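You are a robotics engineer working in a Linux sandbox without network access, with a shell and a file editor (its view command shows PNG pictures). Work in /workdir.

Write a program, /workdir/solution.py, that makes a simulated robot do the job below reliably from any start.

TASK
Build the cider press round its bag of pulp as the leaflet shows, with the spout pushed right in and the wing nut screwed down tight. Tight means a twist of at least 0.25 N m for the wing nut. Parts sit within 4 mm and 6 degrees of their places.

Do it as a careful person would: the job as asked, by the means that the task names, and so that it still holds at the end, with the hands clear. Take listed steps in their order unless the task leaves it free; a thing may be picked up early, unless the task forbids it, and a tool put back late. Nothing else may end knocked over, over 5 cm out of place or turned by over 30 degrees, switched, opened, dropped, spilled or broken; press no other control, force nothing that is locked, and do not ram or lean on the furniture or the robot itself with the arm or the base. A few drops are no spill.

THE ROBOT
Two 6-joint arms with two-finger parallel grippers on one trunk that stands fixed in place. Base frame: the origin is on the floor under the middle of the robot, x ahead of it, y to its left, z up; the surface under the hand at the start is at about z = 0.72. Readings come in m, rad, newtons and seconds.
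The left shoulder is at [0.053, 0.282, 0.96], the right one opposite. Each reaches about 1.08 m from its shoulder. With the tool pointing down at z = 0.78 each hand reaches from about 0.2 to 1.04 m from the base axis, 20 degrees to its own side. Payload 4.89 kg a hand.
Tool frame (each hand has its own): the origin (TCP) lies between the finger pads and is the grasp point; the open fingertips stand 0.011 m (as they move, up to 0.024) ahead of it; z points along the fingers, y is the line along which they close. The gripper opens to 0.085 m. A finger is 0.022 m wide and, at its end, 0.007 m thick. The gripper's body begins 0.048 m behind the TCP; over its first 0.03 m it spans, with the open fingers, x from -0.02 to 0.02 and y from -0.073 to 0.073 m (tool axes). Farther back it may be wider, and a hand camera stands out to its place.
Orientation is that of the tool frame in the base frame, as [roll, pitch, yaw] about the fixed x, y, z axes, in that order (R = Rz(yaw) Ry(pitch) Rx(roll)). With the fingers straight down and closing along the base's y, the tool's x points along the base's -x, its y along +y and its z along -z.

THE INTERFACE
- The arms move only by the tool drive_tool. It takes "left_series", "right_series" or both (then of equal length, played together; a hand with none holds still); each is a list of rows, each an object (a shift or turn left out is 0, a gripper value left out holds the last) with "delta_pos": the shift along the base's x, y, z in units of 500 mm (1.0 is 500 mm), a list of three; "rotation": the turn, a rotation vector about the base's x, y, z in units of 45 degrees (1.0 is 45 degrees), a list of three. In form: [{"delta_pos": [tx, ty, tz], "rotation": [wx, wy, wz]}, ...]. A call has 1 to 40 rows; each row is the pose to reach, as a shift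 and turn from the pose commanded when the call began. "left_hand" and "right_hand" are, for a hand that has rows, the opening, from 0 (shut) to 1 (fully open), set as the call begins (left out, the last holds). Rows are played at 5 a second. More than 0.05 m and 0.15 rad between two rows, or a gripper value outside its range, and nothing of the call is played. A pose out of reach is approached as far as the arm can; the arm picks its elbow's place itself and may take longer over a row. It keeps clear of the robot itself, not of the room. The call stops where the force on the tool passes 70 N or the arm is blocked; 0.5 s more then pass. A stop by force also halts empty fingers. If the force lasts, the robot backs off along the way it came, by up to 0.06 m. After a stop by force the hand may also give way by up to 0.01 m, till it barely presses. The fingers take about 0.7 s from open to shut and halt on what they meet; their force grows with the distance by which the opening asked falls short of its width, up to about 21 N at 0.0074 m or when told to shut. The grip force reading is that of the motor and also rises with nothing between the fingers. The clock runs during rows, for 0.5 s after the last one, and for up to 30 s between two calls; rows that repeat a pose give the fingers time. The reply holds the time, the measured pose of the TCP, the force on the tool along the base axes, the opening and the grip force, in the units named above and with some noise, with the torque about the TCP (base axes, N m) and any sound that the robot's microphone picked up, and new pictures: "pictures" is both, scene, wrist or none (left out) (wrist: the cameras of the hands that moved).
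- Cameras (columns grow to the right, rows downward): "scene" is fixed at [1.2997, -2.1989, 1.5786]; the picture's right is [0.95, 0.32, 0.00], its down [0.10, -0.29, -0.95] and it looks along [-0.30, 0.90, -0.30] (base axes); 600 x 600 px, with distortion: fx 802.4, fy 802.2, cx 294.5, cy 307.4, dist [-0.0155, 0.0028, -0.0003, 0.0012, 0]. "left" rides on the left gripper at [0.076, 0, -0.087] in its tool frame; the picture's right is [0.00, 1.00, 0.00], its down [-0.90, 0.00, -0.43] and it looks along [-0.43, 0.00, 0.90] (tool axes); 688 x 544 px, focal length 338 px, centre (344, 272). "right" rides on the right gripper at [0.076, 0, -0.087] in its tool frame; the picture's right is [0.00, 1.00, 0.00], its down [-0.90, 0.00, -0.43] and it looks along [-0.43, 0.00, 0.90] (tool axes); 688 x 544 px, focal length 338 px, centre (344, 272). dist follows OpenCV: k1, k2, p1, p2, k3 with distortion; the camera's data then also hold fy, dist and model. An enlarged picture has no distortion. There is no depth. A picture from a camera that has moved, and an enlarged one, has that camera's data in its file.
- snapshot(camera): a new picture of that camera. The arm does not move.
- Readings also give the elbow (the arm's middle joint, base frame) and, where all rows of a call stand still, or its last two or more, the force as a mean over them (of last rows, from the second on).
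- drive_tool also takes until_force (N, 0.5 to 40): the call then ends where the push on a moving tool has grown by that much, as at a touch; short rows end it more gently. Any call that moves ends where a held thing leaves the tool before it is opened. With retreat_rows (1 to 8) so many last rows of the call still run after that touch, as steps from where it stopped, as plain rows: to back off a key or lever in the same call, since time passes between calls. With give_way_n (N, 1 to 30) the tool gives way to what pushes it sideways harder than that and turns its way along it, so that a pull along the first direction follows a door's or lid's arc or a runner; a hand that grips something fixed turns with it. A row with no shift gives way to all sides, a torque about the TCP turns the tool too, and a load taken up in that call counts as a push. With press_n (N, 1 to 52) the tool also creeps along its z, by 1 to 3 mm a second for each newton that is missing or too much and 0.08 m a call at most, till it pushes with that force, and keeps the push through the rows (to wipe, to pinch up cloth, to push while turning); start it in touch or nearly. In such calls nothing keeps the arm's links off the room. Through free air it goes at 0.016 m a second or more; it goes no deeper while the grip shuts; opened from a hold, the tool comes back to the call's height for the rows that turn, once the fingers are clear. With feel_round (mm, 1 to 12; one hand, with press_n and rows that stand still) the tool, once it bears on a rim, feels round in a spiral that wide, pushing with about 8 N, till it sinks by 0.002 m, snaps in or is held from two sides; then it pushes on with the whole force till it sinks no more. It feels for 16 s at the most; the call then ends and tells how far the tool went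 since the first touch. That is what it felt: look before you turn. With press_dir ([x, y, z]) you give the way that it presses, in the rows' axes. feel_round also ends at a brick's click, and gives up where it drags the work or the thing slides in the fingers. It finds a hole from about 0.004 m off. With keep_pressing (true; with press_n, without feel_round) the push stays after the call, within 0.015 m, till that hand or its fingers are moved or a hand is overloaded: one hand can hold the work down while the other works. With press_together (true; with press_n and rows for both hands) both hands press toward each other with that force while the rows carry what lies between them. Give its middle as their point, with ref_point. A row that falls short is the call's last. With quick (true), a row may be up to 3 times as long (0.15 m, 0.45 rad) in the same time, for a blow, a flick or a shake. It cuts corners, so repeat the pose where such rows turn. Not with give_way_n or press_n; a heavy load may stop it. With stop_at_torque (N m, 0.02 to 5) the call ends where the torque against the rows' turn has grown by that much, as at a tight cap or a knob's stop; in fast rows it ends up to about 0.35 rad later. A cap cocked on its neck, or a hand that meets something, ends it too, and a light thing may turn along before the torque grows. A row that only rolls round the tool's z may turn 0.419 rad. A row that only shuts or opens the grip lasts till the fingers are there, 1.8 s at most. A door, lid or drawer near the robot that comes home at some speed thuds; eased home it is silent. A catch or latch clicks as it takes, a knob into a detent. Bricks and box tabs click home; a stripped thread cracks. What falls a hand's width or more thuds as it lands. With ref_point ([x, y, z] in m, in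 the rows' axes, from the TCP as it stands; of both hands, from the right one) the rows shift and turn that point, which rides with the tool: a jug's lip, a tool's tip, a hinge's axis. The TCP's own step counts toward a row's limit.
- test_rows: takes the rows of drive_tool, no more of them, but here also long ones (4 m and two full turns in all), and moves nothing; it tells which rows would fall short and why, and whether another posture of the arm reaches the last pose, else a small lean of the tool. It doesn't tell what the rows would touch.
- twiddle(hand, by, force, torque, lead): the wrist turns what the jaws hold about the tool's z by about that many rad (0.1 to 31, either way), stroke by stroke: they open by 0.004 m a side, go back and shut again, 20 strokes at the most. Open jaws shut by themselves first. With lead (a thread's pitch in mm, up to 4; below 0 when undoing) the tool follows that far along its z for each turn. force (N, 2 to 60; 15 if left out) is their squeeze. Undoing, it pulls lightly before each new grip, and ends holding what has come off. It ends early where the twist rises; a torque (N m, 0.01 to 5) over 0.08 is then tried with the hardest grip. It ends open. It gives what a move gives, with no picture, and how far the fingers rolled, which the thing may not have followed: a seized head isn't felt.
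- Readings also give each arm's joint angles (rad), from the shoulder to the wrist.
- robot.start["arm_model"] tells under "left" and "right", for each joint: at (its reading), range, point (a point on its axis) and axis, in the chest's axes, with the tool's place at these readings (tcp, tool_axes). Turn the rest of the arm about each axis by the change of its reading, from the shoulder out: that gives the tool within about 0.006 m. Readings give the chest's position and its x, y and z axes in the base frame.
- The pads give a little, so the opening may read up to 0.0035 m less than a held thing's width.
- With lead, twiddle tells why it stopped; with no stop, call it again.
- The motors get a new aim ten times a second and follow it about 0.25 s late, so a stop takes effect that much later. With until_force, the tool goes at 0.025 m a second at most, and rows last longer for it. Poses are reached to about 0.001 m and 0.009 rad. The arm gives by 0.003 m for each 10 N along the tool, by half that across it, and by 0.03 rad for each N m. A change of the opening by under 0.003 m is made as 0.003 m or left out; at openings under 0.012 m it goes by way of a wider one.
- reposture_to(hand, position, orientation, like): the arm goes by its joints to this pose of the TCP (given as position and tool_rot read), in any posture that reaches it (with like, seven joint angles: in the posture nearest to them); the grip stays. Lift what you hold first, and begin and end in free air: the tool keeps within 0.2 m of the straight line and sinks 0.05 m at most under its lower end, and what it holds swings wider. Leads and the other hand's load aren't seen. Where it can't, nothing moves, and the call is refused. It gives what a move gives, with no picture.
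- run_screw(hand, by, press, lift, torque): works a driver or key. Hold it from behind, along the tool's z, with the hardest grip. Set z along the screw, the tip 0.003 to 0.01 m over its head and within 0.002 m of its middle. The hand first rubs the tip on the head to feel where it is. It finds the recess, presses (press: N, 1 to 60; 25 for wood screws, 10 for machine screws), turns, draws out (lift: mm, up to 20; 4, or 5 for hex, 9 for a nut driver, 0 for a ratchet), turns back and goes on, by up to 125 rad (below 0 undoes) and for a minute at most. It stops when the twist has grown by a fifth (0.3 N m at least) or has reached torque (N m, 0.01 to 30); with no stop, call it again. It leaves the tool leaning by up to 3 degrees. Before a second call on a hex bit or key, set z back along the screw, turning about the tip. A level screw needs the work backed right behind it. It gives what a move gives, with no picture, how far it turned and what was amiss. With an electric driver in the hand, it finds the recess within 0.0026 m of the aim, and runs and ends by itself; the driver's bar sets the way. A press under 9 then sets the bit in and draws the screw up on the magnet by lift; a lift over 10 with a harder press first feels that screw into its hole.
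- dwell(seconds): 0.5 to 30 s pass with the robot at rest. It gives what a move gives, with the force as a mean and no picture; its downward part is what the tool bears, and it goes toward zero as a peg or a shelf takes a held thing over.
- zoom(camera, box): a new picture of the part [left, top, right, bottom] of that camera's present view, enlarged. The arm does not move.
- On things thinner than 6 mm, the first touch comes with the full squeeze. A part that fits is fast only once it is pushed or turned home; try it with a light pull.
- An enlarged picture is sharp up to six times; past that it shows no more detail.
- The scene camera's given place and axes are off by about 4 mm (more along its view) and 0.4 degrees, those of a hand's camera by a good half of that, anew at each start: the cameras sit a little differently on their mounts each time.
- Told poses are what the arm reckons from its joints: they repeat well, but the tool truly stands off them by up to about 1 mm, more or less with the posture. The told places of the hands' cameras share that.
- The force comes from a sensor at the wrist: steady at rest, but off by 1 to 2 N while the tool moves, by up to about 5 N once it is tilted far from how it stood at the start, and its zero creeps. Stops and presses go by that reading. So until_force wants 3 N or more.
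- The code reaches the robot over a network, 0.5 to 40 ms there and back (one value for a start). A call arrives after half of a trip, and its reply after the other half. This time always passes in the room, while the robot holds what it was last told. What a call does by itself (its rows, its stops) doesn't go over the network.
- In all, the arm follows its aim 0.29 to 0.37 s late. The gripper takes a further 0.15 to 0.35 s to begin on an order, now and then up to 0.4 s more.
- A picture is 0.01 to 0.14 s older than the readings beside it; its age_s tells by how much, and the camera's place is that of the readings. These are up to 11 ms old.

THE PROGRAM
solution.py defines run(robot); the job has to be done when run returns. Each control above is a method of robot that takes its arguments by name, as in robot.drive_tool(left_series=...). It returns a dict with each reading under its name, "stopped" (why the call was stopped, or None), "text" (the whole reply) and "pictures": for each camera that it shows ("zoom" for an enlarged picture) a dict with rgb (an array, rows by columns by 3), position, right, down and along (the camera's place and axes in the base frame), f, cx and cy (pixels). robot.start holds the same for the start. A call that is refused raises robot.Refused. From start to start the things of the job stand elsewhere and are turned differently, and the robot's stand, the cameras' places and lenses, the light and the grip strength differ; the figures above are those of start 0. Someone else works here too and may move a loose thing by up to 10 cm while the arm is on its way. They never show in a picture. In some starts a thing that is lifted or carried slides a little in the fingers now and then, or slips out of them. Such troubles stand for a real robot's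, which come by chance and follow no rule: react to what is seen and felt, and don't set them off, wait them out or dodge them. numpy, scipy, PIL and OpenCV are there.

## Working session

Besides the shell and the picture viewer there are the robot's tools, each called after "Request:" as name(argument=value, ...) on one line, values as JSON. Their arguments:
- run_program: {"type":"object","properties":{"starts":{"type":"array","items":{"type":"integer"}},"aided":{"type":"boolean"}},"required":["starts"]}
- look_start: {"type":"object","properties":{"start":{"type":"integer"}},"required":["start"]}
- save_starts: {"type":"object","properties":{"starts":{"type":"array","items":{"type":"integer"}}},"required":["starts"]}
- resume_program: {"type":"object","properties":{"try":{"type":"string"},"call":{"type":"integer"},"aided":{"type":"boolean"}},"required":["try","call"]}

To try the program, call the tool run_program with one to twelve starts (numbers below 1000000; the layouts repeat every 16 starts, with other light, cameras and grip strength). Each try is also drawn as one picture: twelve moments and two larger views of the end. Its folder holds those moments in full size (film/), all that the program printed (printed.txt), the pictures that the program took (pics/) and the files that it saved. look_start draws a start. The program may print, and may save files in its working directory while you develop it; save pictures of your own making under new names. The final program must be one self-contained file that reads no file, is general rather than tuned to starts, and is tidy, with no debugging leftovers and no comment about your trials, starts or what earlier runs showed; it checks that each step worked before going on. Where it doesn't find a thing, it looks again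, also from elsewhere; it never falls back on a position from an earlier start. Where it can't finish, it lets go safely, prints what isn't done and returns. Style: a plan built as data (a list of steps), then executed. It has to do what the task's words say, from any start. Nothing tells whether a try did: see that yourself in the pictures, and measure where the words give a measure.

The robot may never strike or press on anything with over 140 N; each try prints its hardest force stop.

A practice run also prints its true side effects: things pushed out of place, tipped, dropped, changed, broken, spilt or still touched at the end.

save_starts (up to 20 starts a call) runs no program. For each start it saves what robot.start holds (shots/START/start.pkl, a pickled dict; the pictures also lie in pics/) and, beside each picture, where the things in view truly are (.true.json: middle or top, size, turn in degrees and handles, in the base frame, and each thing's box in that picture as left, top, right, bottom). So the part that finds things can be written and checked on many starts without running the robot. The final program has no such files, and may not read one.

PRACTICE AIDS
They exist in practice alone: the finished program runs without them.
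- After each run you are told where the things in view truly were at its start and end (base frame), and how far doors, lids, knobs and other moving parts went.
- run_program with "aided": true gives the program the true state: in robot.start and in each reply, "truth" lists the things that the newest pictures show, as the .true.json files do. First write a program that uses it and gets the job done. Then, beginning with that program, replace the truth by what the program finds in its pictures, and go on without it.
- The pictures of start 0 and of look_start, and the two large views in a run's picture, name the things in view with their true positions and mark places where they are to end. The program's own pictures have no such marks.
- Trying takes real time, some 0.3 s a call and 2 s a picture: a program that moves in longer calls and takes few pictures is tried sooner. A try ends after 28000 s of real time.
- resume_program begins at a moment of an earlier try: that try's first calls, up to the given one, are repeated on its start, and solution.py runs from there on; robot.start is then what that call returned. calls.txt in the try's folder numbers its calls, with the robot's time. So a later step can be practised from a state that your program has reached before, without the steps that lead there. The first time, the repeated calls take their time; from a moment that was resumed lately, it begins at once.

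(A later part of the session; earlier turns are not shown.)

```bash
cd /workdir && cat src/10_geometry.py src/20_shapes.py
```

```text
"""Build the cider press round its bag of pulp, in the order of the leaflet.

Parts are found by fitting their outlines to pictures from the hand cameras. Each part is measured
again in the fingers, set in place under a force guard and checked before the next step begins.
Poses are 4 x 4 matrices and lengths are in metres. A part's frame has its origin under its middle.
"""
from collections import namedtuple
from contextlib import suppress
from copy import copy
from dataclasses import dataclass, replace
from itertools import islice, product
from typing import Optional, Sequence

import cv2
import numpy as np
from numpy.linalg import inv, norm
from scipy.ndimage import median_filter
from scipy.optimize import least_squares, linear_sum_assignment
from scipy.spatial.distance import cdist
from scipy.spatial.transform import Rotation


class Setback(Exception):
    """A step went wrong in a way that another attempt may put right."""


# ---------------------------------------------------------------------------------------------
# Poses
# ---------------------------------------------------------------------------------------------

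def pose_of(rotation, position):
    pose = np.eye(4)
    pose[:3, :3], pose[:3, 3] = rotation, position
    return pose


def shift(x=0.0, y=0.0, z=0.0):
    return pose_of(np.eye(3), (x, y, z))


def turn(x=0.0, y=0.0, z=0.0):
    return twist([0, 0, 0, x, y, z])


def twist(step):
    """The pose, or poses, of a shift and a rotation vector given as six numbers."""
    step = np.asarray(step, float)
    poses = np.zeros(step.shape[:-1] + (4, 4))
    poses[..., :3, :3] = Rotation.from_rotvec(step[..., 3:]).as_matrix()
    poses[..., :3, 3], poses[..., 3, 3] = step[..., :3], 1
    return poses


def difference(target, origin):
    """The shift and the rotation vector, along the base axes, that lead from origin to target."""
    rotation = Rotation.from_matrix(target[:3, :3] @ origin[:3, :3].T)
    return np.concatenate([target[:3, 3] - origin[:3, 3], rotation.as_rotvec()])


def displaced(origin, step):
    return pose_of(twist(step)[:3, :3] @ origin[:3, :3], origin[:3, 3] + step[:3])


def apply(pose, points):
    """The points as moved by a pose, or by each of several poses."""
    moved = np.tensordot(np.moveaxis(pose[..., :3, :], -2, 0), np.insert(points, 3, 1, axis=-1), (-1, -1))
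    return np.moveaxis(moved, 0, -1)


def heading(pose):
    return np.arctan2(pose[1, 0], pose[0, 0])


def wrapped(angle):
    return (angle + np.pi) % (2 * np.pi) - np.pi


def grid(*axes):
    """All combinations of the given values, one to a row."""
    return np.stack(np.meshgrid(*axes, indexing='ij'), -1).reshape(-1, len(axes))


def span(half, step):
    count = int(round(half / step))
    return np.arange(-count, count + 1) * step


DOWN = np.diag([-1.0, 1.0, -1.0, 1.0])


# ---------------------------------------------------------------------------------------------
# The parts
# ---------------------------------------------------------------------------------------------

NOMINAL_TABLE = 0.72
RIM_RADIUS, RIM_HEIGHT = 0.115, 0.070
SPINDLE_HEIGHT, BAG_HEIGHT = 0.241, 0.150
POCKET_COUNT, POCKET_RADIUS, POCKET_FLOOR = 14, 0.075, 0.050
SOCKET_MOUTH, SOCKET_DEPTH, SOCKET_WIDTH = 0.141, 0.0273, 0.035
STAVE_THICKNESS, STAVE_WIDTH, STAVE_LENGTH = 0.010, 0.027, 0.128
SPOUT_LENGTH, SPOUT_WIDTH, SPOUT_HEIGHT = 0.066, 0.024, 0.0138
SPOUT_FLOOR = 0.0514
HOOP_HEIGHT, TAB_RADIUS, TAB_TOP = 0.019, 0.0815, 0.043
RACK_HEIGHT, RACK_FLOOR = 0.0275, 0.006
RACK_SLOTS = ([(0.028, y) for y in (-0.087, -0.029, 0.029, 0.087)]
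              + [(-0.028, y) for y in (-0.058, 0.0, 0.058)])

# Hue from, hue to (degrees), least and most saturation, with the table taken as grey.
GREEN = (115, 195, 0.08, 1.0)
RED = (-25, 10, 0.30, 1.0)
COPPER = (4, 52, 0.22, 1.0)
BROWN = (10, 35, 0.20, 1.0)
WOOD = (20, 66, 0.10, 1.0)
OAK = (15, 66, 0.17, 1.0)
BRASS = (36, 100, 0.10, 1.0)
GREY = (-60, 300, 0.0, 0.3)
GLARING_COPPER = (4, 70, 0.1, 1.0)
STEEL = (-60, 300, 0.0, 0.35)

# An outline has a row for each point on an edge: its place, the direction onto the face that the
# edge bounds, the edge's own direction, and 1 where that face is the brighter side (0: either).
# Faces are points that have the part's colour, and points around a loose part do not.
# A solid shape has the edges of all its faces, of which a camera sees some.
Shape = namedtuple('Shape', 'outline faces colour around solid', defaults=[None, False])


def circle(radius, height, count, hole=False, start=0.0, end=2 * np.pi):
    angles = np.linspace(start, end, count, endpoint=False)
    out = np.c_[np.cos(angles), np.sin(angles), np.zeros(count)]
    inward = out if hole else -out
    return np.c_[out * radius + (0, 0, height), inward, np.cross(inward, (0, 0, 1)), np.full(count, float(hole))]


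def line(start, end, count, bright=0, facing=(0, 0, 1)):
    """An edge with its face on the left, as seen from the side that the face looks to."""
    start, end = np.array(start, float), np.array(end, float)
    along = (end - start) / norm(end - start)
    points = start + np.linspace(0.12, 0.88, count)[:, None] * (end - start)
    return np.c_[points, np.tile([*np.cross(facing, along), *along, bright], (count, 1))]


def rectangle(size_x, size_y, height, counts, hole=False, bright=0):
    corners = [(x * size_x / 2, y * size_y / 2, height) for x, y in ((-1, -1), (1, -1), (1, 1), (-1, 1))]
    sides = [(corners[k], corners[(k + 1) % 4]) for k in range(4)]
    return np.vstack([line(*(side[::-1] if hole else side), counts[k % 2], bright or hole)
                      for k, side in enumerate(sides)])


def placed(pose, outline):
    rotation = pose[:3, :3].T
    return np.c_[apply(pose, outline[:, :3]), outline[:, 3:6] @ rotation, outline[:, 6:9] @ rotation,
                 outline[:, 9]]


def with_opposite(outline):
    return np.vstack([outline, placed(turn(z=np.pi), outline)])


def with_mirrored(outline):
    return np.vstack([outline, outline * (1, -1, 1, 1, -1, 1, -1, 1, -1, 1)])


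def dots(radius, height, count=8):
    return circle(radius, height, count)[:, :3]


def face(corners):
    """The outline of a flat face whose corners run anticlockwise as seen from outside."""
    ends = np.roll(corners, -1, 0)
    normal = np.cross(corners, ends).sum(0)
    return np.vstack([line(start, end, 2 + int(norm(end - start) / 0.012), facing=normal / norm(normal))
                      for start, end in zip(corners, ends)])


def slab(profile, width):
    """The outlines of all faces of a body of that width, whose profile (x, z) runs anticlockwise."""
    front, back = (np.insert(profile, 1, y, axis=1) for y in (-width / 2, width / 2))
    sides = [face(np.array([front[k - 1], back[k - 1], back[k], front[k]])) for k in range(len(profile))]
    return np.vstack([face(front), face(back[::-1]), *sides])


def drum(radius, hole, low, high):
    """The outlines of the two ends and the outside of a ring."""
    count = 16 + int(radius / 0.003)
    rim = circle(radius, (high - low) / 2, count)
    outside = np.c_[rim[:, :3], np.tile((0, 0, -1), (count, 1)), -rim[:, 6:9], rim[:, 9]]
    half = np.vstack([rim, outside, circle(hole, (high - low) / 2, count // 2, hole=True)])
    return placed(shift(z=(low + high) / 2), np.vstack([half, placed(turn(x=np.pi), half)]))


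def pocket(number):
    """Where a stave stands in the pan; pockets count anticlockwise from the socket."""
    return turn(z=(number + 0.5) * 2 * np.pi / POCKET_COUNT) @ shift(POCKET_RADIUS, 0, POCKET_FLOOR)


def ring_shape(radius, hole, height, colour):
    return Shape(np.vstack([circle(radius, height, 48), circle(hole, height, 32, hole=True)]),
                 dots((radius + hole) / 2, height), colour, dots(radius + 0.014, height / 2, 12))


RIM = Shape(np.vstack([circle(0.1149, RIM_HEIGHT, 60, start=0.2, end=6.1), circle(0.1107, RIM_HEIGHT, 60, True)]),
            dots(0.105, RIM_HEIGHT - 0.008, 12), GREEN)
SOCKET = Shape(np.vstack([with_mirrored(line((0.116, -0.0175, RIM_HEIGHT), (0.14, -0.0175, RIM_HEIGHT), 10)),
                          line((0.14, -0.0175, RIM_HEIGHT), (0.14, 0.0175, RIM_HEIGHT), 10)]),
               grid([0.122, 0.134], [-0.011, 0.011], [RIM_HEIGHT]), GREEN)
POCKETS = np.vstack([placed(pocket(k), rectangle(0.013, 0.030, RIM_HEIGHT - POCKET_FLOOR, (3, 4), hole=True))
                     for k in range(POCKET_COUNT)])
PAN = RIM._replace(outline=np.vstack([RIM.outline, SOCKET.outline, POCKETS]))

STAVE_TOP = Shape(np.vstack([rectangle(0.007, 0.024, STAVE_LENGTH, (4, 10)),
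                             rectangle(STAVE_THICKNESS, STAVE_WIDTH, STAVE_LENGTH - 0.0015, (4, 10))]),
                  grid([0.0], [-0.008, 0.0, 0.008], [STAVE_LENGTH]), WOOD)
STAVE_CORNERS = np.array([(0, -0.0135, 0.002), (0, -0.0135, STAVE_LENGTH - 0.002), (0, -0.0115, STAVE_LENGTH),
                          (0, 0.012, STAVE_LENGTH)])
HELD_STAVE = Shape(np.vstack([
    line((-0.004, -0.0135, 0.002), (0.004, -0.0135, 0.002), 12, facing=(0, -1, 0)),
    line((0.004, -0.0135, STAVE_LENGTH - 0.002), (-0.004, -0.0135, STAVE_LENGTH - 0.002), 4, facing=(0, -1, 0)),
    line((-0.0035, -0.0115, STAVE_LENGTH), (0.0035, -0.0115, STAVE_LENGTH), 8),
    line((0.0035, 0.0117, STAVE_LENGTH), (-0.0035, 0.0117, STAVE_LENGTH), 10),
    line((0.005, -0.0125, 0.0), (0.005, -0.0125, 0.1), 6, facing=(0, -1, 0)),
    line((-0.005, -0.0125, 0.1), (-0.005, -0.0125, 0.0), 6, facing=(0, -1, 0))]),
    STAVE_TOP.faces, WOOD)
RACK = Shape(rectangle(0.096, 0.2293, RACK_HEIGHT, (14, 26)),
             grid([-0.041, 0.0, 0.041], [-0.107, -0.04, 0.04, 0.107], [RACK_HEIGHT]), WOOD,
             np.vstack([grid([-0.062, 0.062], [-0.1, 0.1], [0.02]), grid([-0.04, 0.0, 0.04], [-0.128, 0.128], [0.02])]))

SPOUT = Shape(np.vstack([
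    with_mirrored(line((-0.017, -0.012, SPOUT_HEIGHT), (0.031, -0.012, SPOUT_HEIGHT), 16)),
    with_mirrored(line((0.031, -0.0095, SPOUT_HEIGHT), (-0.017, -0.0095, SPOUT_HEIGHT), 12)),
    with_mirrored(line((-0.017, -0.0095, SPOUT_HEIGHT), (-0.017, -0.012, SPOUT_HEIGHT), 3, bright=1)),
    with_mirrored(line((-0.033, -0.012, 0.004), (-0.017, -0.012, SPOUT_HEIGHT), 5)),
    line((-0.033, 0.0095, 0.0027), (-0.033, -0.0095, 0.0027), 8),
    line((0.033, -0.0085, 0.0025), (0.033, 0.0085, 0.0025), 8)]),
    grid([-0.028, -0.01, 0.01, 0.028], [-0.006, 0.006], [0.007]), COPPER,
    np.vstack([grid([-0.025, 0.0, 0.025], [-0.022, 0.022], [0.007]), grid([-0.043, 0.043], [-0.008, 0.008], [0.005])]))
SPOUT_END = Shape(SPOUT.outline[SPOUT.outline[:, 0] < -0.005], SPOUT.faces[SPOUT.faces[:, 0] < 0], GLARING_COPPER)

BAND = Shape(np.vstack([circle(0.0859, HOOP_HEIGHT, 80), circle(0.0722, HOOP_HEIGHT, 80, hole=True)]),
             dots(0.079, HOOP_HEIGHT, 12), GREY)
TABS = Shape(with_opposite(placed(shift(TAB_RADIUS), np.vstack([
    rectangle(0.0033, 0.026, TAB_TOP - 0.0005, (2, 8)),
    with_mirrored(line((0, 0.013, HOOP_HEIGHT), (0, 0.013, TAB_TOP), 10, facing=(1, 0, 0)))]))),
    BAND.faces, GREY)
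HOOP = Shape(np.vstack([BAND.outline, TABS.outline]), BAND.faces, GREY)

PLATE_HEIGHT, BLOCK_HEIGHT, WASHER_HEIGHT, NUT_HEIGHT = 0.034, 0.026, 0.014, 0.024
PLATE = Shape(np.vstack([circle(0.0667, 0.014, 72), ring_shape(0.0231, 0.0087, PLATE_HEIGHT, WOOD).outline]),
              dots(0.055, 0.014), WOOD, dots(0.08, 0.006, 12))
BLOCK = ring_shape(0.027, 0.0102, BLOCK_HEIGHT, BROWN)
WASHER = ring_shape(0.021, 0.0099, WASHER_HEIGHT, BRASS)
HUB = ring_shape(0.018, 0.0083, NUT_HEIGHT, RED)
WINGS = Shape(with_opposite(with_mirrored(np.vstack([line((0.018, -0.0035, 0.025), (0.030, -0.0035, 0.0355), 5),
                                                     line((0.030, -0.0035, 0.0355), (0.043, -0.0035, 0.034), 5)]))),
              grid([-0.04, -0.032, -0.024, 0.024, 0.032, 0.04], [0.0], [0.03]), RED)
NUT = Shape(np.vstack([HUB.outline, WINGS.outline]), WINGS.faces, RED)

SOLID_STAVE = Shape(slab([(-0.0047, 0), (0.0047, 0), (0.0047, STAVE_LENGTH), (-0.0047, STAVE_LENGTH)], 0.0264),
                    grid([0], [0], np.linspace(0.008, 0.12, 6)), OAK, solid=True)
SOLID_SPOUT = Shape(np.vstack([
    with_mirrored(face(np.array([(-0.033, -0.012, 0), (0.033, -0.012, 0), (0.033, -0.012, SPOUT_HEIGHT),
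                                 (-0.017, -0.012, SPOUT_HEIGHT), (-0.033, -0.012, 0.004)]))),
    placed(turn(x=np.pi), rectangle(SPOUT_LENGTH, SPOUT_WIDTH, 0.0, (7, 4))), SPOUT.outline[::2]]),
    SPOUT.faces, GLARING_COPPER, solid=True)
SOLID_HOOP = Shape(np.vstack([drum(0.0859, 0.0722, 0, HOOP_HEIGHT), with_opposite(slab(
    [(0.08, HOOP_HEIGHT), (0.083, HOOP_HEIGHT), (0.083, TAB_TOP), (0.08, TAB_TOP)], 0.026)[::2])]),
    dots(0.08, 0.014), STEEL, solid=True)
SOLID_PLATE = Shape(np.vstack([drum(0.0667, 0.0087, 0, 0.014), drum(0.0231, 0.0087, 0.014, PLATE_HEIGHT)]),
                    dots(0.05, 0.007), WOOD, solid=True)
SOLID_BLOCK = Shape(drum(0.027, 0.0102, 0, BLOCK_HEIGHT), dots(0.019, BLOCK_HEIGHT / 2), BROWN, solid=True)
SOLID_WASHER = Shape(drum(0.021, 0.0099, 0, WASHER_HEIGHT), dots(0.016, WASHER_HEIGHT / 2), BRASS, solid=True)
SOLID_NUT = Shape(np.vstack([drum(0.018, 0.0083, 0, NUT_HEIGHT), with_opposite(slab(
    [(0.018, 0.008), (0.043, 0.02), (0.043, 0.034), (0.03, 0.0355), (0.018, 0.025)], 0.007))]),
    np.vstack([dots(0.013, NUT_HEIGHT / 2, 4), grid([-0.037, -0.026, 0.026, 0.037], [0], [0.026])]), RED, solid=True)

# The table's left edge, and how far beyond it the fence stands.
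TABLE_END = Shape(line((0.1, 0, 0), (-0.2, 0, 0), 30), grid(span(0.1, 0.02), [-0.008, -0.03], [0.0]), STEEL,
                  grid(span(0.1, 0.02), [0.008, 0.03], [0.0]))
FENCE_GAP = 0.15

# The leaflet leans back; its frame has its origin in the middle of its foot.
LEAFLET_PAGE = turn(y=1.02) @ shift(-0.151)
LEAFLET = Shape(placed(LEAFLET_PAGE, rectangle(0.3, 0.431, 0.0, (30, 40), bright=1)),
                apply(LEAFLET_PAGE, grid([-0.145, 0.145], span(0.2, 0.05), [0.0])), GREY)
```

```bash
cd /workdir && cat src/30_vision.py src/40_hand.py
```

```text
# ---------------------------------------------------------------------------------------------
# Pictures
# ---------------------------------------------------------------------------------------------

DIRECTIONS = 12
ON_TABLE = np.array([0.01, 0.01, 1e-5, 1e-5, 1e-5, 0.3])


def table_tint(rgb):
    """The colour cast of a camera, from a picture that is mostly table."""
    pixels = rgb[:300:4, ::4].reshape(-1, 3).astype(float)
    pixels = pixels[(pixels.min(1) > 50) & (pixels.max(1) < 245)]
    tints = pixels / pixels.mean(1, keepdims=True)
    tint = np.median(tints[np.ptp(tints, axis=1) < 0.35], axis=0)
    for _ in range(5):
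        offsets = norm(tints - tint, axis=1)
        tint = np.median(tints[offsets <= np.quantile(offsets, 0.4)], axis=0)
    return tint


class Sight:
    """Finds the poses of shapes, given ways to score them and to measure their misfit."""

    def best(self, shape, poses, slack):
        return poses[self.scores(shape, poses, slack).argmax()]

    def fit(self, shape, guess, freedom=ON_TABLE, reaches=(0.003, 0.0015, 0.0008), frame=None, noise=0.0):
        """The pose that lays the outline on the edges; freedom is its likely error along frame's axes."""
        frame = guess if frame is None else frame
        local, step = inv(frame) @ guess, np.zeros(6)
        weight = max(1.0, noise * self.scale(guess))
        for reach in reaches:
            edges = self.edges(shape, frame @ twist(step * freedom) @ local, reach)
            softness = max(0.5, reach * self.scale(guess) / 4)

            def errors(trial):
                misfit = self.misfit(edges, frame @ twist(trial * freedom) @ local)
                return np.concatenate([softened(misfit, softness) / weight, softened(trial, 2)])

            step = least_squares(errors, step, max_nfev=15).x
        return frame @ twist(step * freedom) @ local


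class Picture(Sight):
    """A picture with its camera, in which outlines can be scored and fitted."""

    def __init__(self, data, tint, correction=np.eye(4)):
        axes = Rotation.from_matrix(np.array([data['right'], data['down'], data['along']]).T)
        self.told = pose_of(axes.as_matrix(), data['position'])
        self.camera = self.told @ correction
        self.focal, self.centre = data['f'], np.array([data['cx'], data['cy']]) - 0.5
        self.image = cv2.GaussianBlur((data['rgb'] / tint).astype(np.float32), (0, 0), 0.8)
        self.size = np.array(self.image.shape[1::-1])
        burnt = data['rgb'] > 247
        self.hsv = cv2.cvtColor(np.where(burnt, self.image.max(2, keepdims=True), self.image), cv2.COLOR_RGB2HSV)
        self.glare = burnt.any(2)
        self.masks, self.edge_maps = {}, {}
        self.call, self.tint = CALLS[0], tint  #DEV

    def project(self, points, camera=None):
        camera = self.camera if camera is None else camera
        local = np.tensordot(camera[:3, :3].T, np.moveaxis(points - camera[:3, 3], -1, 0), 1)
        return self.centre + np.moveaxis(local[:2] * (self.focal / np.maximum(local[2], 1e-3)), 0, -1)

    def shows(self, pixels, border=2):
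        (columns, rows), (right, bottom) = np.moveaxis(pixels, -1, 0), self.size - 1 - border
        return (columns > border) & (columns < right) & (rows > border) & (rows < bottom)

    def scale(self, pose):
        """Pixels to a metre at the place of that pose."""
        return self.focal / max((pose[:3, 3] - self.camera[:3, 3]) @ self.camera[:3, 2], 0.05)

    def lookup(self, layers, pixels, *layer):
        shown = self.shows(pixels)
        columns, rows = (np.moveaxis(pixels, -1, 0) + 0.5).astype(int) * shown
        return layers[(*layer, rows, columns)] * shown

    def sampled(self, pixels):
        return cv2.remap(self.image, np.ascontiguousarray(pixels, np.float32), None, cv2.INTER_LINEAR)

    def has_colour(self, colour, points):
        if colour not in self.masks:
            hue, saturation, value = cv2.split(self.hsv)
            hue = (hue + 60) % 360 - 60
            self.masks[colour] = ((hue >= colour[0]) & (hue <= colour[1]) & (saturation >= colour[2])
                                  & (saturation <= colour[3]) & (value > (60 if colour == GREY else 15)))
        return self.lookup(self.masks[colour], self.project(points))

    def may_have_colour(self, colour, points):
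        """Whether the points have that colour, or are so bright that their colour is lost."""
        return self.has_colour(colour, points) | self.lookup(self.glare, self.project(points))

    def edge_map(self, slack):
        """For each direction, how clearly an edge runs that way within slack pixels of each pixel."""
        if slack not in self.edge_maps:
            soft = cv2.GaussianBlur(np.sqrt(self.image) * 20, (0, 0), max(0.5, min(slack / 3, 1.5)))
            gx, gy = (cv2.Sobel(soft, cv2.CV_32F, *order, scale=1 / 8) for order in ((1, 0), (0, 1)))
            xx, yy, xy = (gx * gx).mean(2), (gy * gy).mean(2), (gx * gy).mean(2)
            kernel = cv2.getStructuringElement(cv2.MORPH_ELLIPSE, (2 * slack + 1, 2 * slack + 1))
            layers = []
            for angle in np.arange(DIRECTIONS) * 2 * np.pi / DIRECTIONS:
                across = ((yy - xx) * np.cos(angle) - 2 * xy * np.sin(angle)) / (xx + yy + 9)
                layer = np.maximum(across, 0).astype(np.float32) ** 2
                layers.append(0.5 * cv2.dilate(layer, kernel) + 0.5 * np.sqrt(abs(cv2.blur(layer, kernel.shape))))
            self.edge_maps[slack] = np.array(layers)
        return self.edge_maps[slack]

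    def facing(self, shape, poses):
        """Which points of the outline bound a face that is turned to the camera, at each pose."""
        eyes = (inv(poses) @ self.camera[:, 3])[..., :3]
        normals = np.cross(shape.outline[:, 6:9], shape.outline[:, 3:6])
        heights = eyes @ normals.T - (normals * shape.outline[:, :3]).sum(1)
        return (heights > 0.12 * norm(eyes, axis=-1, keepdims=True)) | (not shape.solid)

    def colour_match(self, shape, poses, loose):
        faces = apply(poses, shape.faces)
        match = np.minimum(self.may_have_colour(shape.colour, faces).mean(-1),
                           2 * self.has_colour(shape.colour, faces).mean(-1) + 0.65)
        if loose and shape.around is not None:
            vivid = (*shape.colour[:2], min(1.8 * shape.colour[2], 0.3), shape.colour[3])
            match *= 1 - self.has_colour(vivid, apply(poses, shape.around)).mean(-1)
        return match

    def scores(self, shape, poses, slack, loose=False):
        """How well the shape's colour and edges match at each pose, give or take slack metres."""
        colour = self.colour_match(shape, poses, loose)
        scores = np.zeros(len(poses))
        likely = np.flatnonzero(colour >= max(0.25, 0.6 * colour.max()))
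        if len(likely):
            edges = self.edge_map(int(np.clip(slack * self.scale(poses[likely[len(likely) // 2]]), 1, 8)))
            points, ahead = shape.outline[:, :3], shape.outline[:, :3] + 1e-3 * shape.outline[:, 6:9]
            for part in np.array_split(likely, 1 + len(likely) * len(points) // 400000):
                pixels = self.project(apply(poses[part], points))
                along = self.project(apply(poses[part], ahead)) - pixels
                layer = np.round(np.arctan2(along[..., 1], along[..., 0]) * DIRECTIONS / np.pi).astype(int)
                seen = self.facing(shape, poses[part]) + 1e-6
                clarity = np.average(self.lookup(edges, pixels, layer % DIRECTIONS), axis=1, weights=seen)
                scores[part] = clarity * (0.5 + 0.5 * colour[part])
        return scores

    def edges(self, shape, pose, reach):
        """The outline's points that have an edge within reach metres, with its pixels and normals."""
        outline = placed(pose, shape.outline)
        points, inward = outline[:, :3], outline[:, 3:6]
        pixels = self.project(points)
        along = self.project(points + 1e-4 * outline[:, 6:9]) - pixels
        along /= norm(along, axis=1, keepdims=True) + 1e-12
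        normals = along[:, ::-1] * (1, -1)
        normals *= np.sign(((self.project(points + 1e-4 * inward) - pixels) * normals).sum(1))[:, None]
        scale = self.scale(shift(*points.mean(0)))
        half = max(1.5, reach * scale)
        steps = span(half + 1, 0.5)
        samples = (pixels[:, None, None] + steps[:, None, None] * normals[:, None, None]
                   + span(2, 1.0)[:, None] * along[:, None, None]).reshape(len(points), -1, 2)
        profile = self.sampled(samples).reshape(len(points), len(steps), -1, 3).mean(2)
        change = profile[:, 2:] - profile[:, :-2]
        strength = np.where(outline[:, 9:] > 0, change.sum(2) / np.sqrt(3), norm(change, axis=2))
        before, here, after = strength[:, :-2], strength[:, 1:-1], strength[:, 2:]
        merit = np.sqrt(np.maximum(here, 0)) * (1 - 0.5 * (steps[2:-2] / half) ** 2)
        merit *= (here >= before) & (here > after) & (here > 4)
        pick = np.arange(len(points)), merit.argmax(1)
        bend = np.minimum(before[pick] - 2 * here[pick] + after[pick], -1e-6)
        offsets = steps[2:-2][pick[1]] + 0.5 * np.clip(0.5 * (before[pick] - after[pick]) / bend, -1, 1)
        on_face = points + inward * (offsets / scale + max(0.001, 2 / scale))[:, None]
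        good = (merit[pick] > 0) & self.shows(pixels, half + 2) & self.may_have_colour(shape.colour, on_face)
        good &= self.facing(shape, pose)
        return shape.outline[good, :3], (pixels + offsets[:, None] * normals)[good], normals[good]

    def misfit(self, edges, pose, camera=None):
        points, pixels, normals = edges
        return ((self.project(apply(pose, points), camera) - pixels) * normals).sum(1)

    def support(self, shape, pose, tolerance=0.0004):
        """The share of the outline that lies on edges of the picture."""
        errors = self.misfit(self.edges(shape, pose, 2 * tolerance), pose)
        return (abs(errors) < max(0.7, tolerance * self.scale(pose))).sum() / max(1, self.facing(shape, pose).sum())


class Views(Sight):
    """Pictures of one place from several sides; a thing may be hidden in some of them."""

    def __init__(self, pictures):
        self.pictures = pictures

    def scale(self, pose):
        return np.mean([picture.scale(pose) for picture in self.pictures])

    def votes(self, colour, points):
        """In how many of the pictures each point has that colour."""
        return sum(picture.has_colour(colour, points).astype(int) for picture in self.pictures)

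    def scores(self, shape, poses, slack):
        scores = np.sort([picture.scores(shape, poses, slack) for picture in self.pictures], axis=0)
        return (scores[-2] + scores.mean(0)) / 2

    def edges(self, shape, pose, reach):
        return [picture.edges(shape, pose, reach) for picture in self.pictures]

    def misfit(self, edges, pose):
        return np.concatenate([picture.misfit(found, pose) for picture, found in zip(self.pictures, edges)])

    def support(self, shape, pose, tolerance):
        shares = np.sort([picture.support(shape, pose, tolerance) for picture in self.pictures])
        return (shares[-2] + shares.mean()) / 2


def softened(errors, softness):
    """Errors whose squares grow only slowly past softness, so that stray edges count little."""
    return np.sign(errors) * softness * np.sqrt(np.log1p((errors / softness) ** 2))


def turned_copies(pose, step, half=np.pi):
    return pose @ twist(grid([0], [0], [0], [0], [0], span(half, step)))


def nearby(pose, half, step, half_turn=0.0, turn_step=1.0):
    return pose @ twist(grid(span(half, step), span(half, step), [0], [0], [0], span(half_turn, turn_step)))


def search(picture, shape, places, turn_step=None, count=3):
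    """The best few poses of a shape that stands upright at any of the places, each with its merit."""
    if turn_step:
        places = places[picture.may_have_colour(shape.colour, places + (0, 0, shape.faces[:, 2].mean()))]
    if not len(places):
        return []
    poses, turns = twist(np.c_[places, np.zeros_like(places)]), turned_copies(np.eye(4), turn_step or 7.0)
    scores, found = np.array([picture.scores(shape, poses @ turned, 0.003, loose=True) for turned in turns]), []
    while len(found) < count and scores.max() > 0.2:
        turned, place = np.unravel_index(scores.argmax(), scores.shape)
        scores[:, norm(places - places[place], axis=1) < 0.04] = 0
        near = nearby(poses[place] @ turns[turned], 0.004, 0.001, turn_step or 0.0, (turn_step or 4.0) / 4)
        best = picture.fit(shape, picture.best(shape, near, 0.001), reaches=(0.002, 0.001))
        found.append((picture.scores(shape, best[None], 0.001, loose=True)[0], best))
    return found


# ---------------------------------------------------------------------------------------------
# An arm with its gripper and camera
# ---------------------------------------------------------------------------------------------

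FULL_OPENING = 0.085
ROLL_LIMIT = 2.92
MOST_ROWS = 40
JOINTS = [0, 1, 3, 4, 5, 6]


def fingertip(width):
    """How far the fingertips stand ahead of the tool centre point at this opening."""
    return np.sqrt(0.057 ** 2 - (width / 2 - 0.0052) ** 2) - 0.0325


def gripper_balls(width):
    """The gripper as balls (x, y, z, radius) in the tool frame."""
    tip, side = fingertip(width), width / 2
    finger = [(0.006, side + 0.0045, tip - 0.005, 0.005), (0.005, side + 0.007, tip - 0.015, 0.007),
              (0.004, side + 0.007, tip - 0.028, 0.008), (0.005, side + 0.018, tip - 0.049, 0.014),
              (0.002, 0.040 + side / 2.2, -0.047, 0.013), (0.002, 0.054 + side / 8, -0.068 - side / 3, 0.013)]
    balls = [(x * a, y * b, z, radius) for x, y, z, radius in finger for a in (-1, 1) for b in (-1, 1)]
    return np.array(balls + [(0, 0, -0.068, 0.021), (0, 0, -0.12, 0.04), (0, 0, -0.17, 0.042), (0, 0, -0.23, 0.05),
                             (-0.045, 0, -0.10, 0.025), (0.08, 0, -0.10, 0.021)])


def moved_balls(pose, balls):
    centres = apply(pose, balls[:, :3]).reshape(-1, 3)
    return np.c_[centres, np.resize(balls[:, 3], len(centres))]


class Hand:
    """One arm: what it can reach, how it moves and what its camera sees."""

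    def __init__(self, robot, side, fence):
        self.robot, self.side, self.reading = robot, side, robot.start
        model = robot.start['arm_model'][side]
        self.chest = pose_of(np.transpose(robot.start['chest axes']), robot.start['chest position'])
        self.zero, self.limits, self.pivots, self.axes = (np.array(model[key])[JOINTS]
                                                          for key in ('at', 'range', 'point', 'axis'))
        self.axes /= norm(self.axes, axis=1, keepdims=True)
        self.zero_tool = pose_of(Rotation.from_matrix(np.transpose(model['tool_axes'])).as_matrix(), model['tcp'])
        self.base = apply(self.chest, self.pivots)[0]
        self.home = shift(self.base[0] + 0.32, min(self.base[1] * 1.3, fence - 0.13), NOMINAL_TABLE + 0.48) @ DOWN
        self.parked = self.body(self.home)
        self.aim = self.tool
        self.tint = table_tint(robot.start['pictures'][side]['rgb'])
        self.mount = inv(self.tool) @ Picture(robot.start['pictures'][side], self.tint).told
        self.correction = np.eye(4)
        self.load = self.gripped = None

    @property
    def tool(self):
        rotation = Rotation.from_euler('xyz', self.reading[self.side + '_tool_rot'])
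        return pose_of(rotation.as_matrix(), self.reading[self.side + '_position'])

    @property
    def width(self):
        return self.reading[self.side + '_width']

    @property
    def force(self):
        return np.array(self.reading.get(self.side + '_mean force', self.reading[self.side + '_ft_force']))

    @property
    def moment(self):
        return np.array(self.reading[self.side + '_moment'])

    def holds(self):
        """Whether the fingers stand at the width of the load."""
        return max(0.0015, self.load.kind.width - 0.004) < self.width < self.load.kind.width + 0.004

    def chain(self, angles):
        """The tool's pose, and a point and the axis of each joint, at these joint angles."""
        pose, pivots, axes = self.chest, [], []
        rotations = Rotation.from_rotvec(self.axes * (angles - self.zero)[:, None]).as_matrix()
        for pivot, axis, rotation in zip(self.pivots, self.axes, rotations):
            pivots.append(pose[:3, :3] @ pivot + pose[:3, 3])
            axes.append(pose[:3, :3] @ axis)
            pose = pose @ pose_of(rotation, pivot - rotation @ pivot)
        return pose @ self.zero_tool, np.array(pivots), np.array(axes)

    def bearing(self, pose):
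        return np.arctan2(*(pose[:2, 3] - self.base[:2])[::-1])

    def solve(self, target):
        """Joint angles for the tool pose in the arm's present posture, or None."""
        start, angles = self.chest @ self.zero_tool, self.zero.copy()
        swing = self.bearing(target) - self.bearing(start)
        angles[0] += swing * self.axes[0, 2]
        angles[5] += wrapped(heading(target) - heading(start) - swing) * self.axes[5, 2]
        for _ in range(25):
            tool, pivots, axes = self.chain(angles)
            error = difference(target, tool)
            if norm(error) < 1e-4:
                angles[5] = wrapped(angles[5])
                return angles
            jacobian = np.c_[np.cross(axes, tool[:3, 3] - pivots), axes].T
            step = np.linalg.solve(jacobian.T @ jacobian + 1e-5 * np.eye(6), jacobian.T @ error)
            angles += step * min(1, 0.4 / abs(step).max())
            angles[:5] = np.clip(angles[:5], *self.limits[:5].T)
        return None

    def ease(self, *targets):
        """The least margin, in radians, to a straight elbow or a joint's limit at these tool poses."""
        least = np.inf
        for target in targets:
            angles = self.solve(target)
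            if angles is None:
                return -1.0
            least = min(least, angles[2] - 0.25, 2.6 - angles[2], ROLL_LIMIT - abs(angles[5]),
                        abs(np.sin(angles[4])) - 0.25)
        return least

    def roll(self, target):
        """The wrist's angle at that tool pose, anticlockwise as seen from above."""
        return self.solve(target)[5] * self.axes[5, 2]

    def links(self, target, upper_arm=0.06):
        """The arm as balls, with the tool at target."""
        pivots = self.chain(self.solve(target))[1]
        elbow = pivots[2] + (pivots[4] - pivots[3])
        links = [(pivots[1], elbow, upper_arm), (elbow, pivots[2], 0.06), (pivots[2], pivots[3], 0.05),
                 (pivots[3], pivots[4], 0.055), (pivots[4], pivots[5], 0.055)]
        return np.vstack([np.c_[np.linspace(start, end, 10), np.full(10, radius)] for start, end, radius in links])

    def body(self, target):
        return np.vstack([self.links(target), moved_balls(target, gripper_balls(0.03))])

    def raised(self, pose, height):
        """The pose at that height or above, drawn in towards the shoulder as far as the reach demands."""
        pose = shift(z=max(0.0, height - pose[2, 3])) @ pose
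        inward = turn(z=self.bearing(pose))[:3, 0] * -0.015
        nearer = (shift(*(inward * count)) @ pose for count in range(15))
        return next((option for option in nearer if self.ease(option) > 0), pose)

    def way(self, start, end, step=0.04, turn_step=0.13):
        """Poses along the straight way from start to end, turning the way round that the wrist allows."""
        first, last = self.solve(start), self.solve(end)
        yaw = 0.0 if first is None or last is None else (last - first)[[0, 5]] @ self.axes[[0, 5], 2]
        rest = difference(turn(z=-yaw) @ end, start)[3:]
        offset = end[:3, 3] - start[:3, 3]
        count = int(max(norm(offset) / step, norm(rest + (0, 0, yaw)) / turn_step)) + 1
        return [pose_of((turn(z=yaw * share) @ turn(*(rest * share)) @ start)[:3, :3], start[:3, 3] + offset * share)
                for share in np.arange(1, count + 1) / count]

    def path(self, targets, step=0.04):
        poses = [self.aim]
        for target in targets:
            poses += self.way(poses[-1], target, step)
        return poses

    def play(self, poses, width=None, **options):
        """Drive through the poses; returns why the arm stopped short, or None."""
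        if width is not None:
            options[self.side + '_hand'] = min(1.0, width / FULL_OPENING)
        while poses:
            steps = np.array([difference(pose, self.aim) for pose in poses[:MOST_ROWS]])
            count = int(np.argmax(np.append(norm(steps[:, 3:], axis=1) > 2.9, True)))
            rows = [{'delta_pos': (step[:3] / 0.5).tolist(), 'rotation': (step[3:] / (np.pi / 4)).tolist()}
                    for step in steps[:count]]
            self.reading = self.robot.drive_tool(**{self.side + '_series': rows}, **options)
            trace(self, options)  #DEV
            stopped = self.reading['stopped']
            if stopped:
                self.aim = self.reached([self.aim] + poses[:count]) if "row's line" in stopped else self.tool
                if self.load is not None and 'left the tool' in stopped:
                    self.rest()
                    raise Setback(f'the {self.load.kind.name} slipped from the {self.side} hand')
                return stopped
            self.aim, poses = poses[count - 1], poses[count:]
        return None

    def reached(self, poses):
        """The place on the line through the poses that is nearest to the tool."""
        line = [displaced(start, share * difference(end, start))
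                for start, end in zip(poses, poses[1:]) for share in np.linspace(0, 1, 11)]
        return min(line, key=lambda pose: norm(pose[:3, 3] - self.tool[:3, 3]))

    def move(self, *targets, width=None, step=0.04):
        """Move through free air along straight lines."""
        poses = self.path(targets, step)
        stopped = self.play(poses[1:] + poses[-1:], width)
        if stopped or norm(self.tool[:3, 3] - targets[-1][:3, 3]) > 0.01:
            self.aim = self.tool
            raise Setback(f'the {self.side} hand did not get where it was sent ({stopped})')
        if norm(poses[-1][:3, 3] - poses[-2][:3, 3]) > 0.004:
            self.aim = self.tool

    def touch(self, target, force, step=0.002, **options):
        """Creep towards target; returns whether a push of that force ended the move."""
        step = max(step, norm(target[:3, 3] - self.aim[:3, 3]) / (MOST_ROWS - 1))
        return self.play(self.way(self.aim, target, step, 0.02), until_force=force, **options) is not None

    def rest(self, width=None):
        """Stand still, setting the opening if one is given."""
        self.play([self.aim] * (3 if width is None else 1), width)

    def look(self, points=None):
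        """A picture from this hand, enlarged to the points if any are given."""
        if points is None:
            data = self.robot.snapshot(camera=self.side)['pictures'][self.side]
        else:
            whole = self.robot.start['pictures'][self.side]
            size = np.array(whole['rgb'].shape[1::-1])
            local = apply(inv(self.tool @ self.mount @ self.correction), points)
            pixels = (whole['cx'], whole['cy']) + whole['f'] * local[:, :2] / np.maximum(local[:, 2:], 0.02)
            half = size * np.clip(((np.ptp(pixels, axis=0) + 24) / size).max(), 1 / 5, 1) / 2
            middle = np.clip((pixels.min(0) + pixels.max(0)) / 2, half, size - half)
            box = np.round([middle - half, middle + half]).astype(int).ravel().tolist()
            data = self.robot.zoom(camera=self.side, box=box)['pictures']['zoom']
        return Picture(data, self.tint, self.correction)
```

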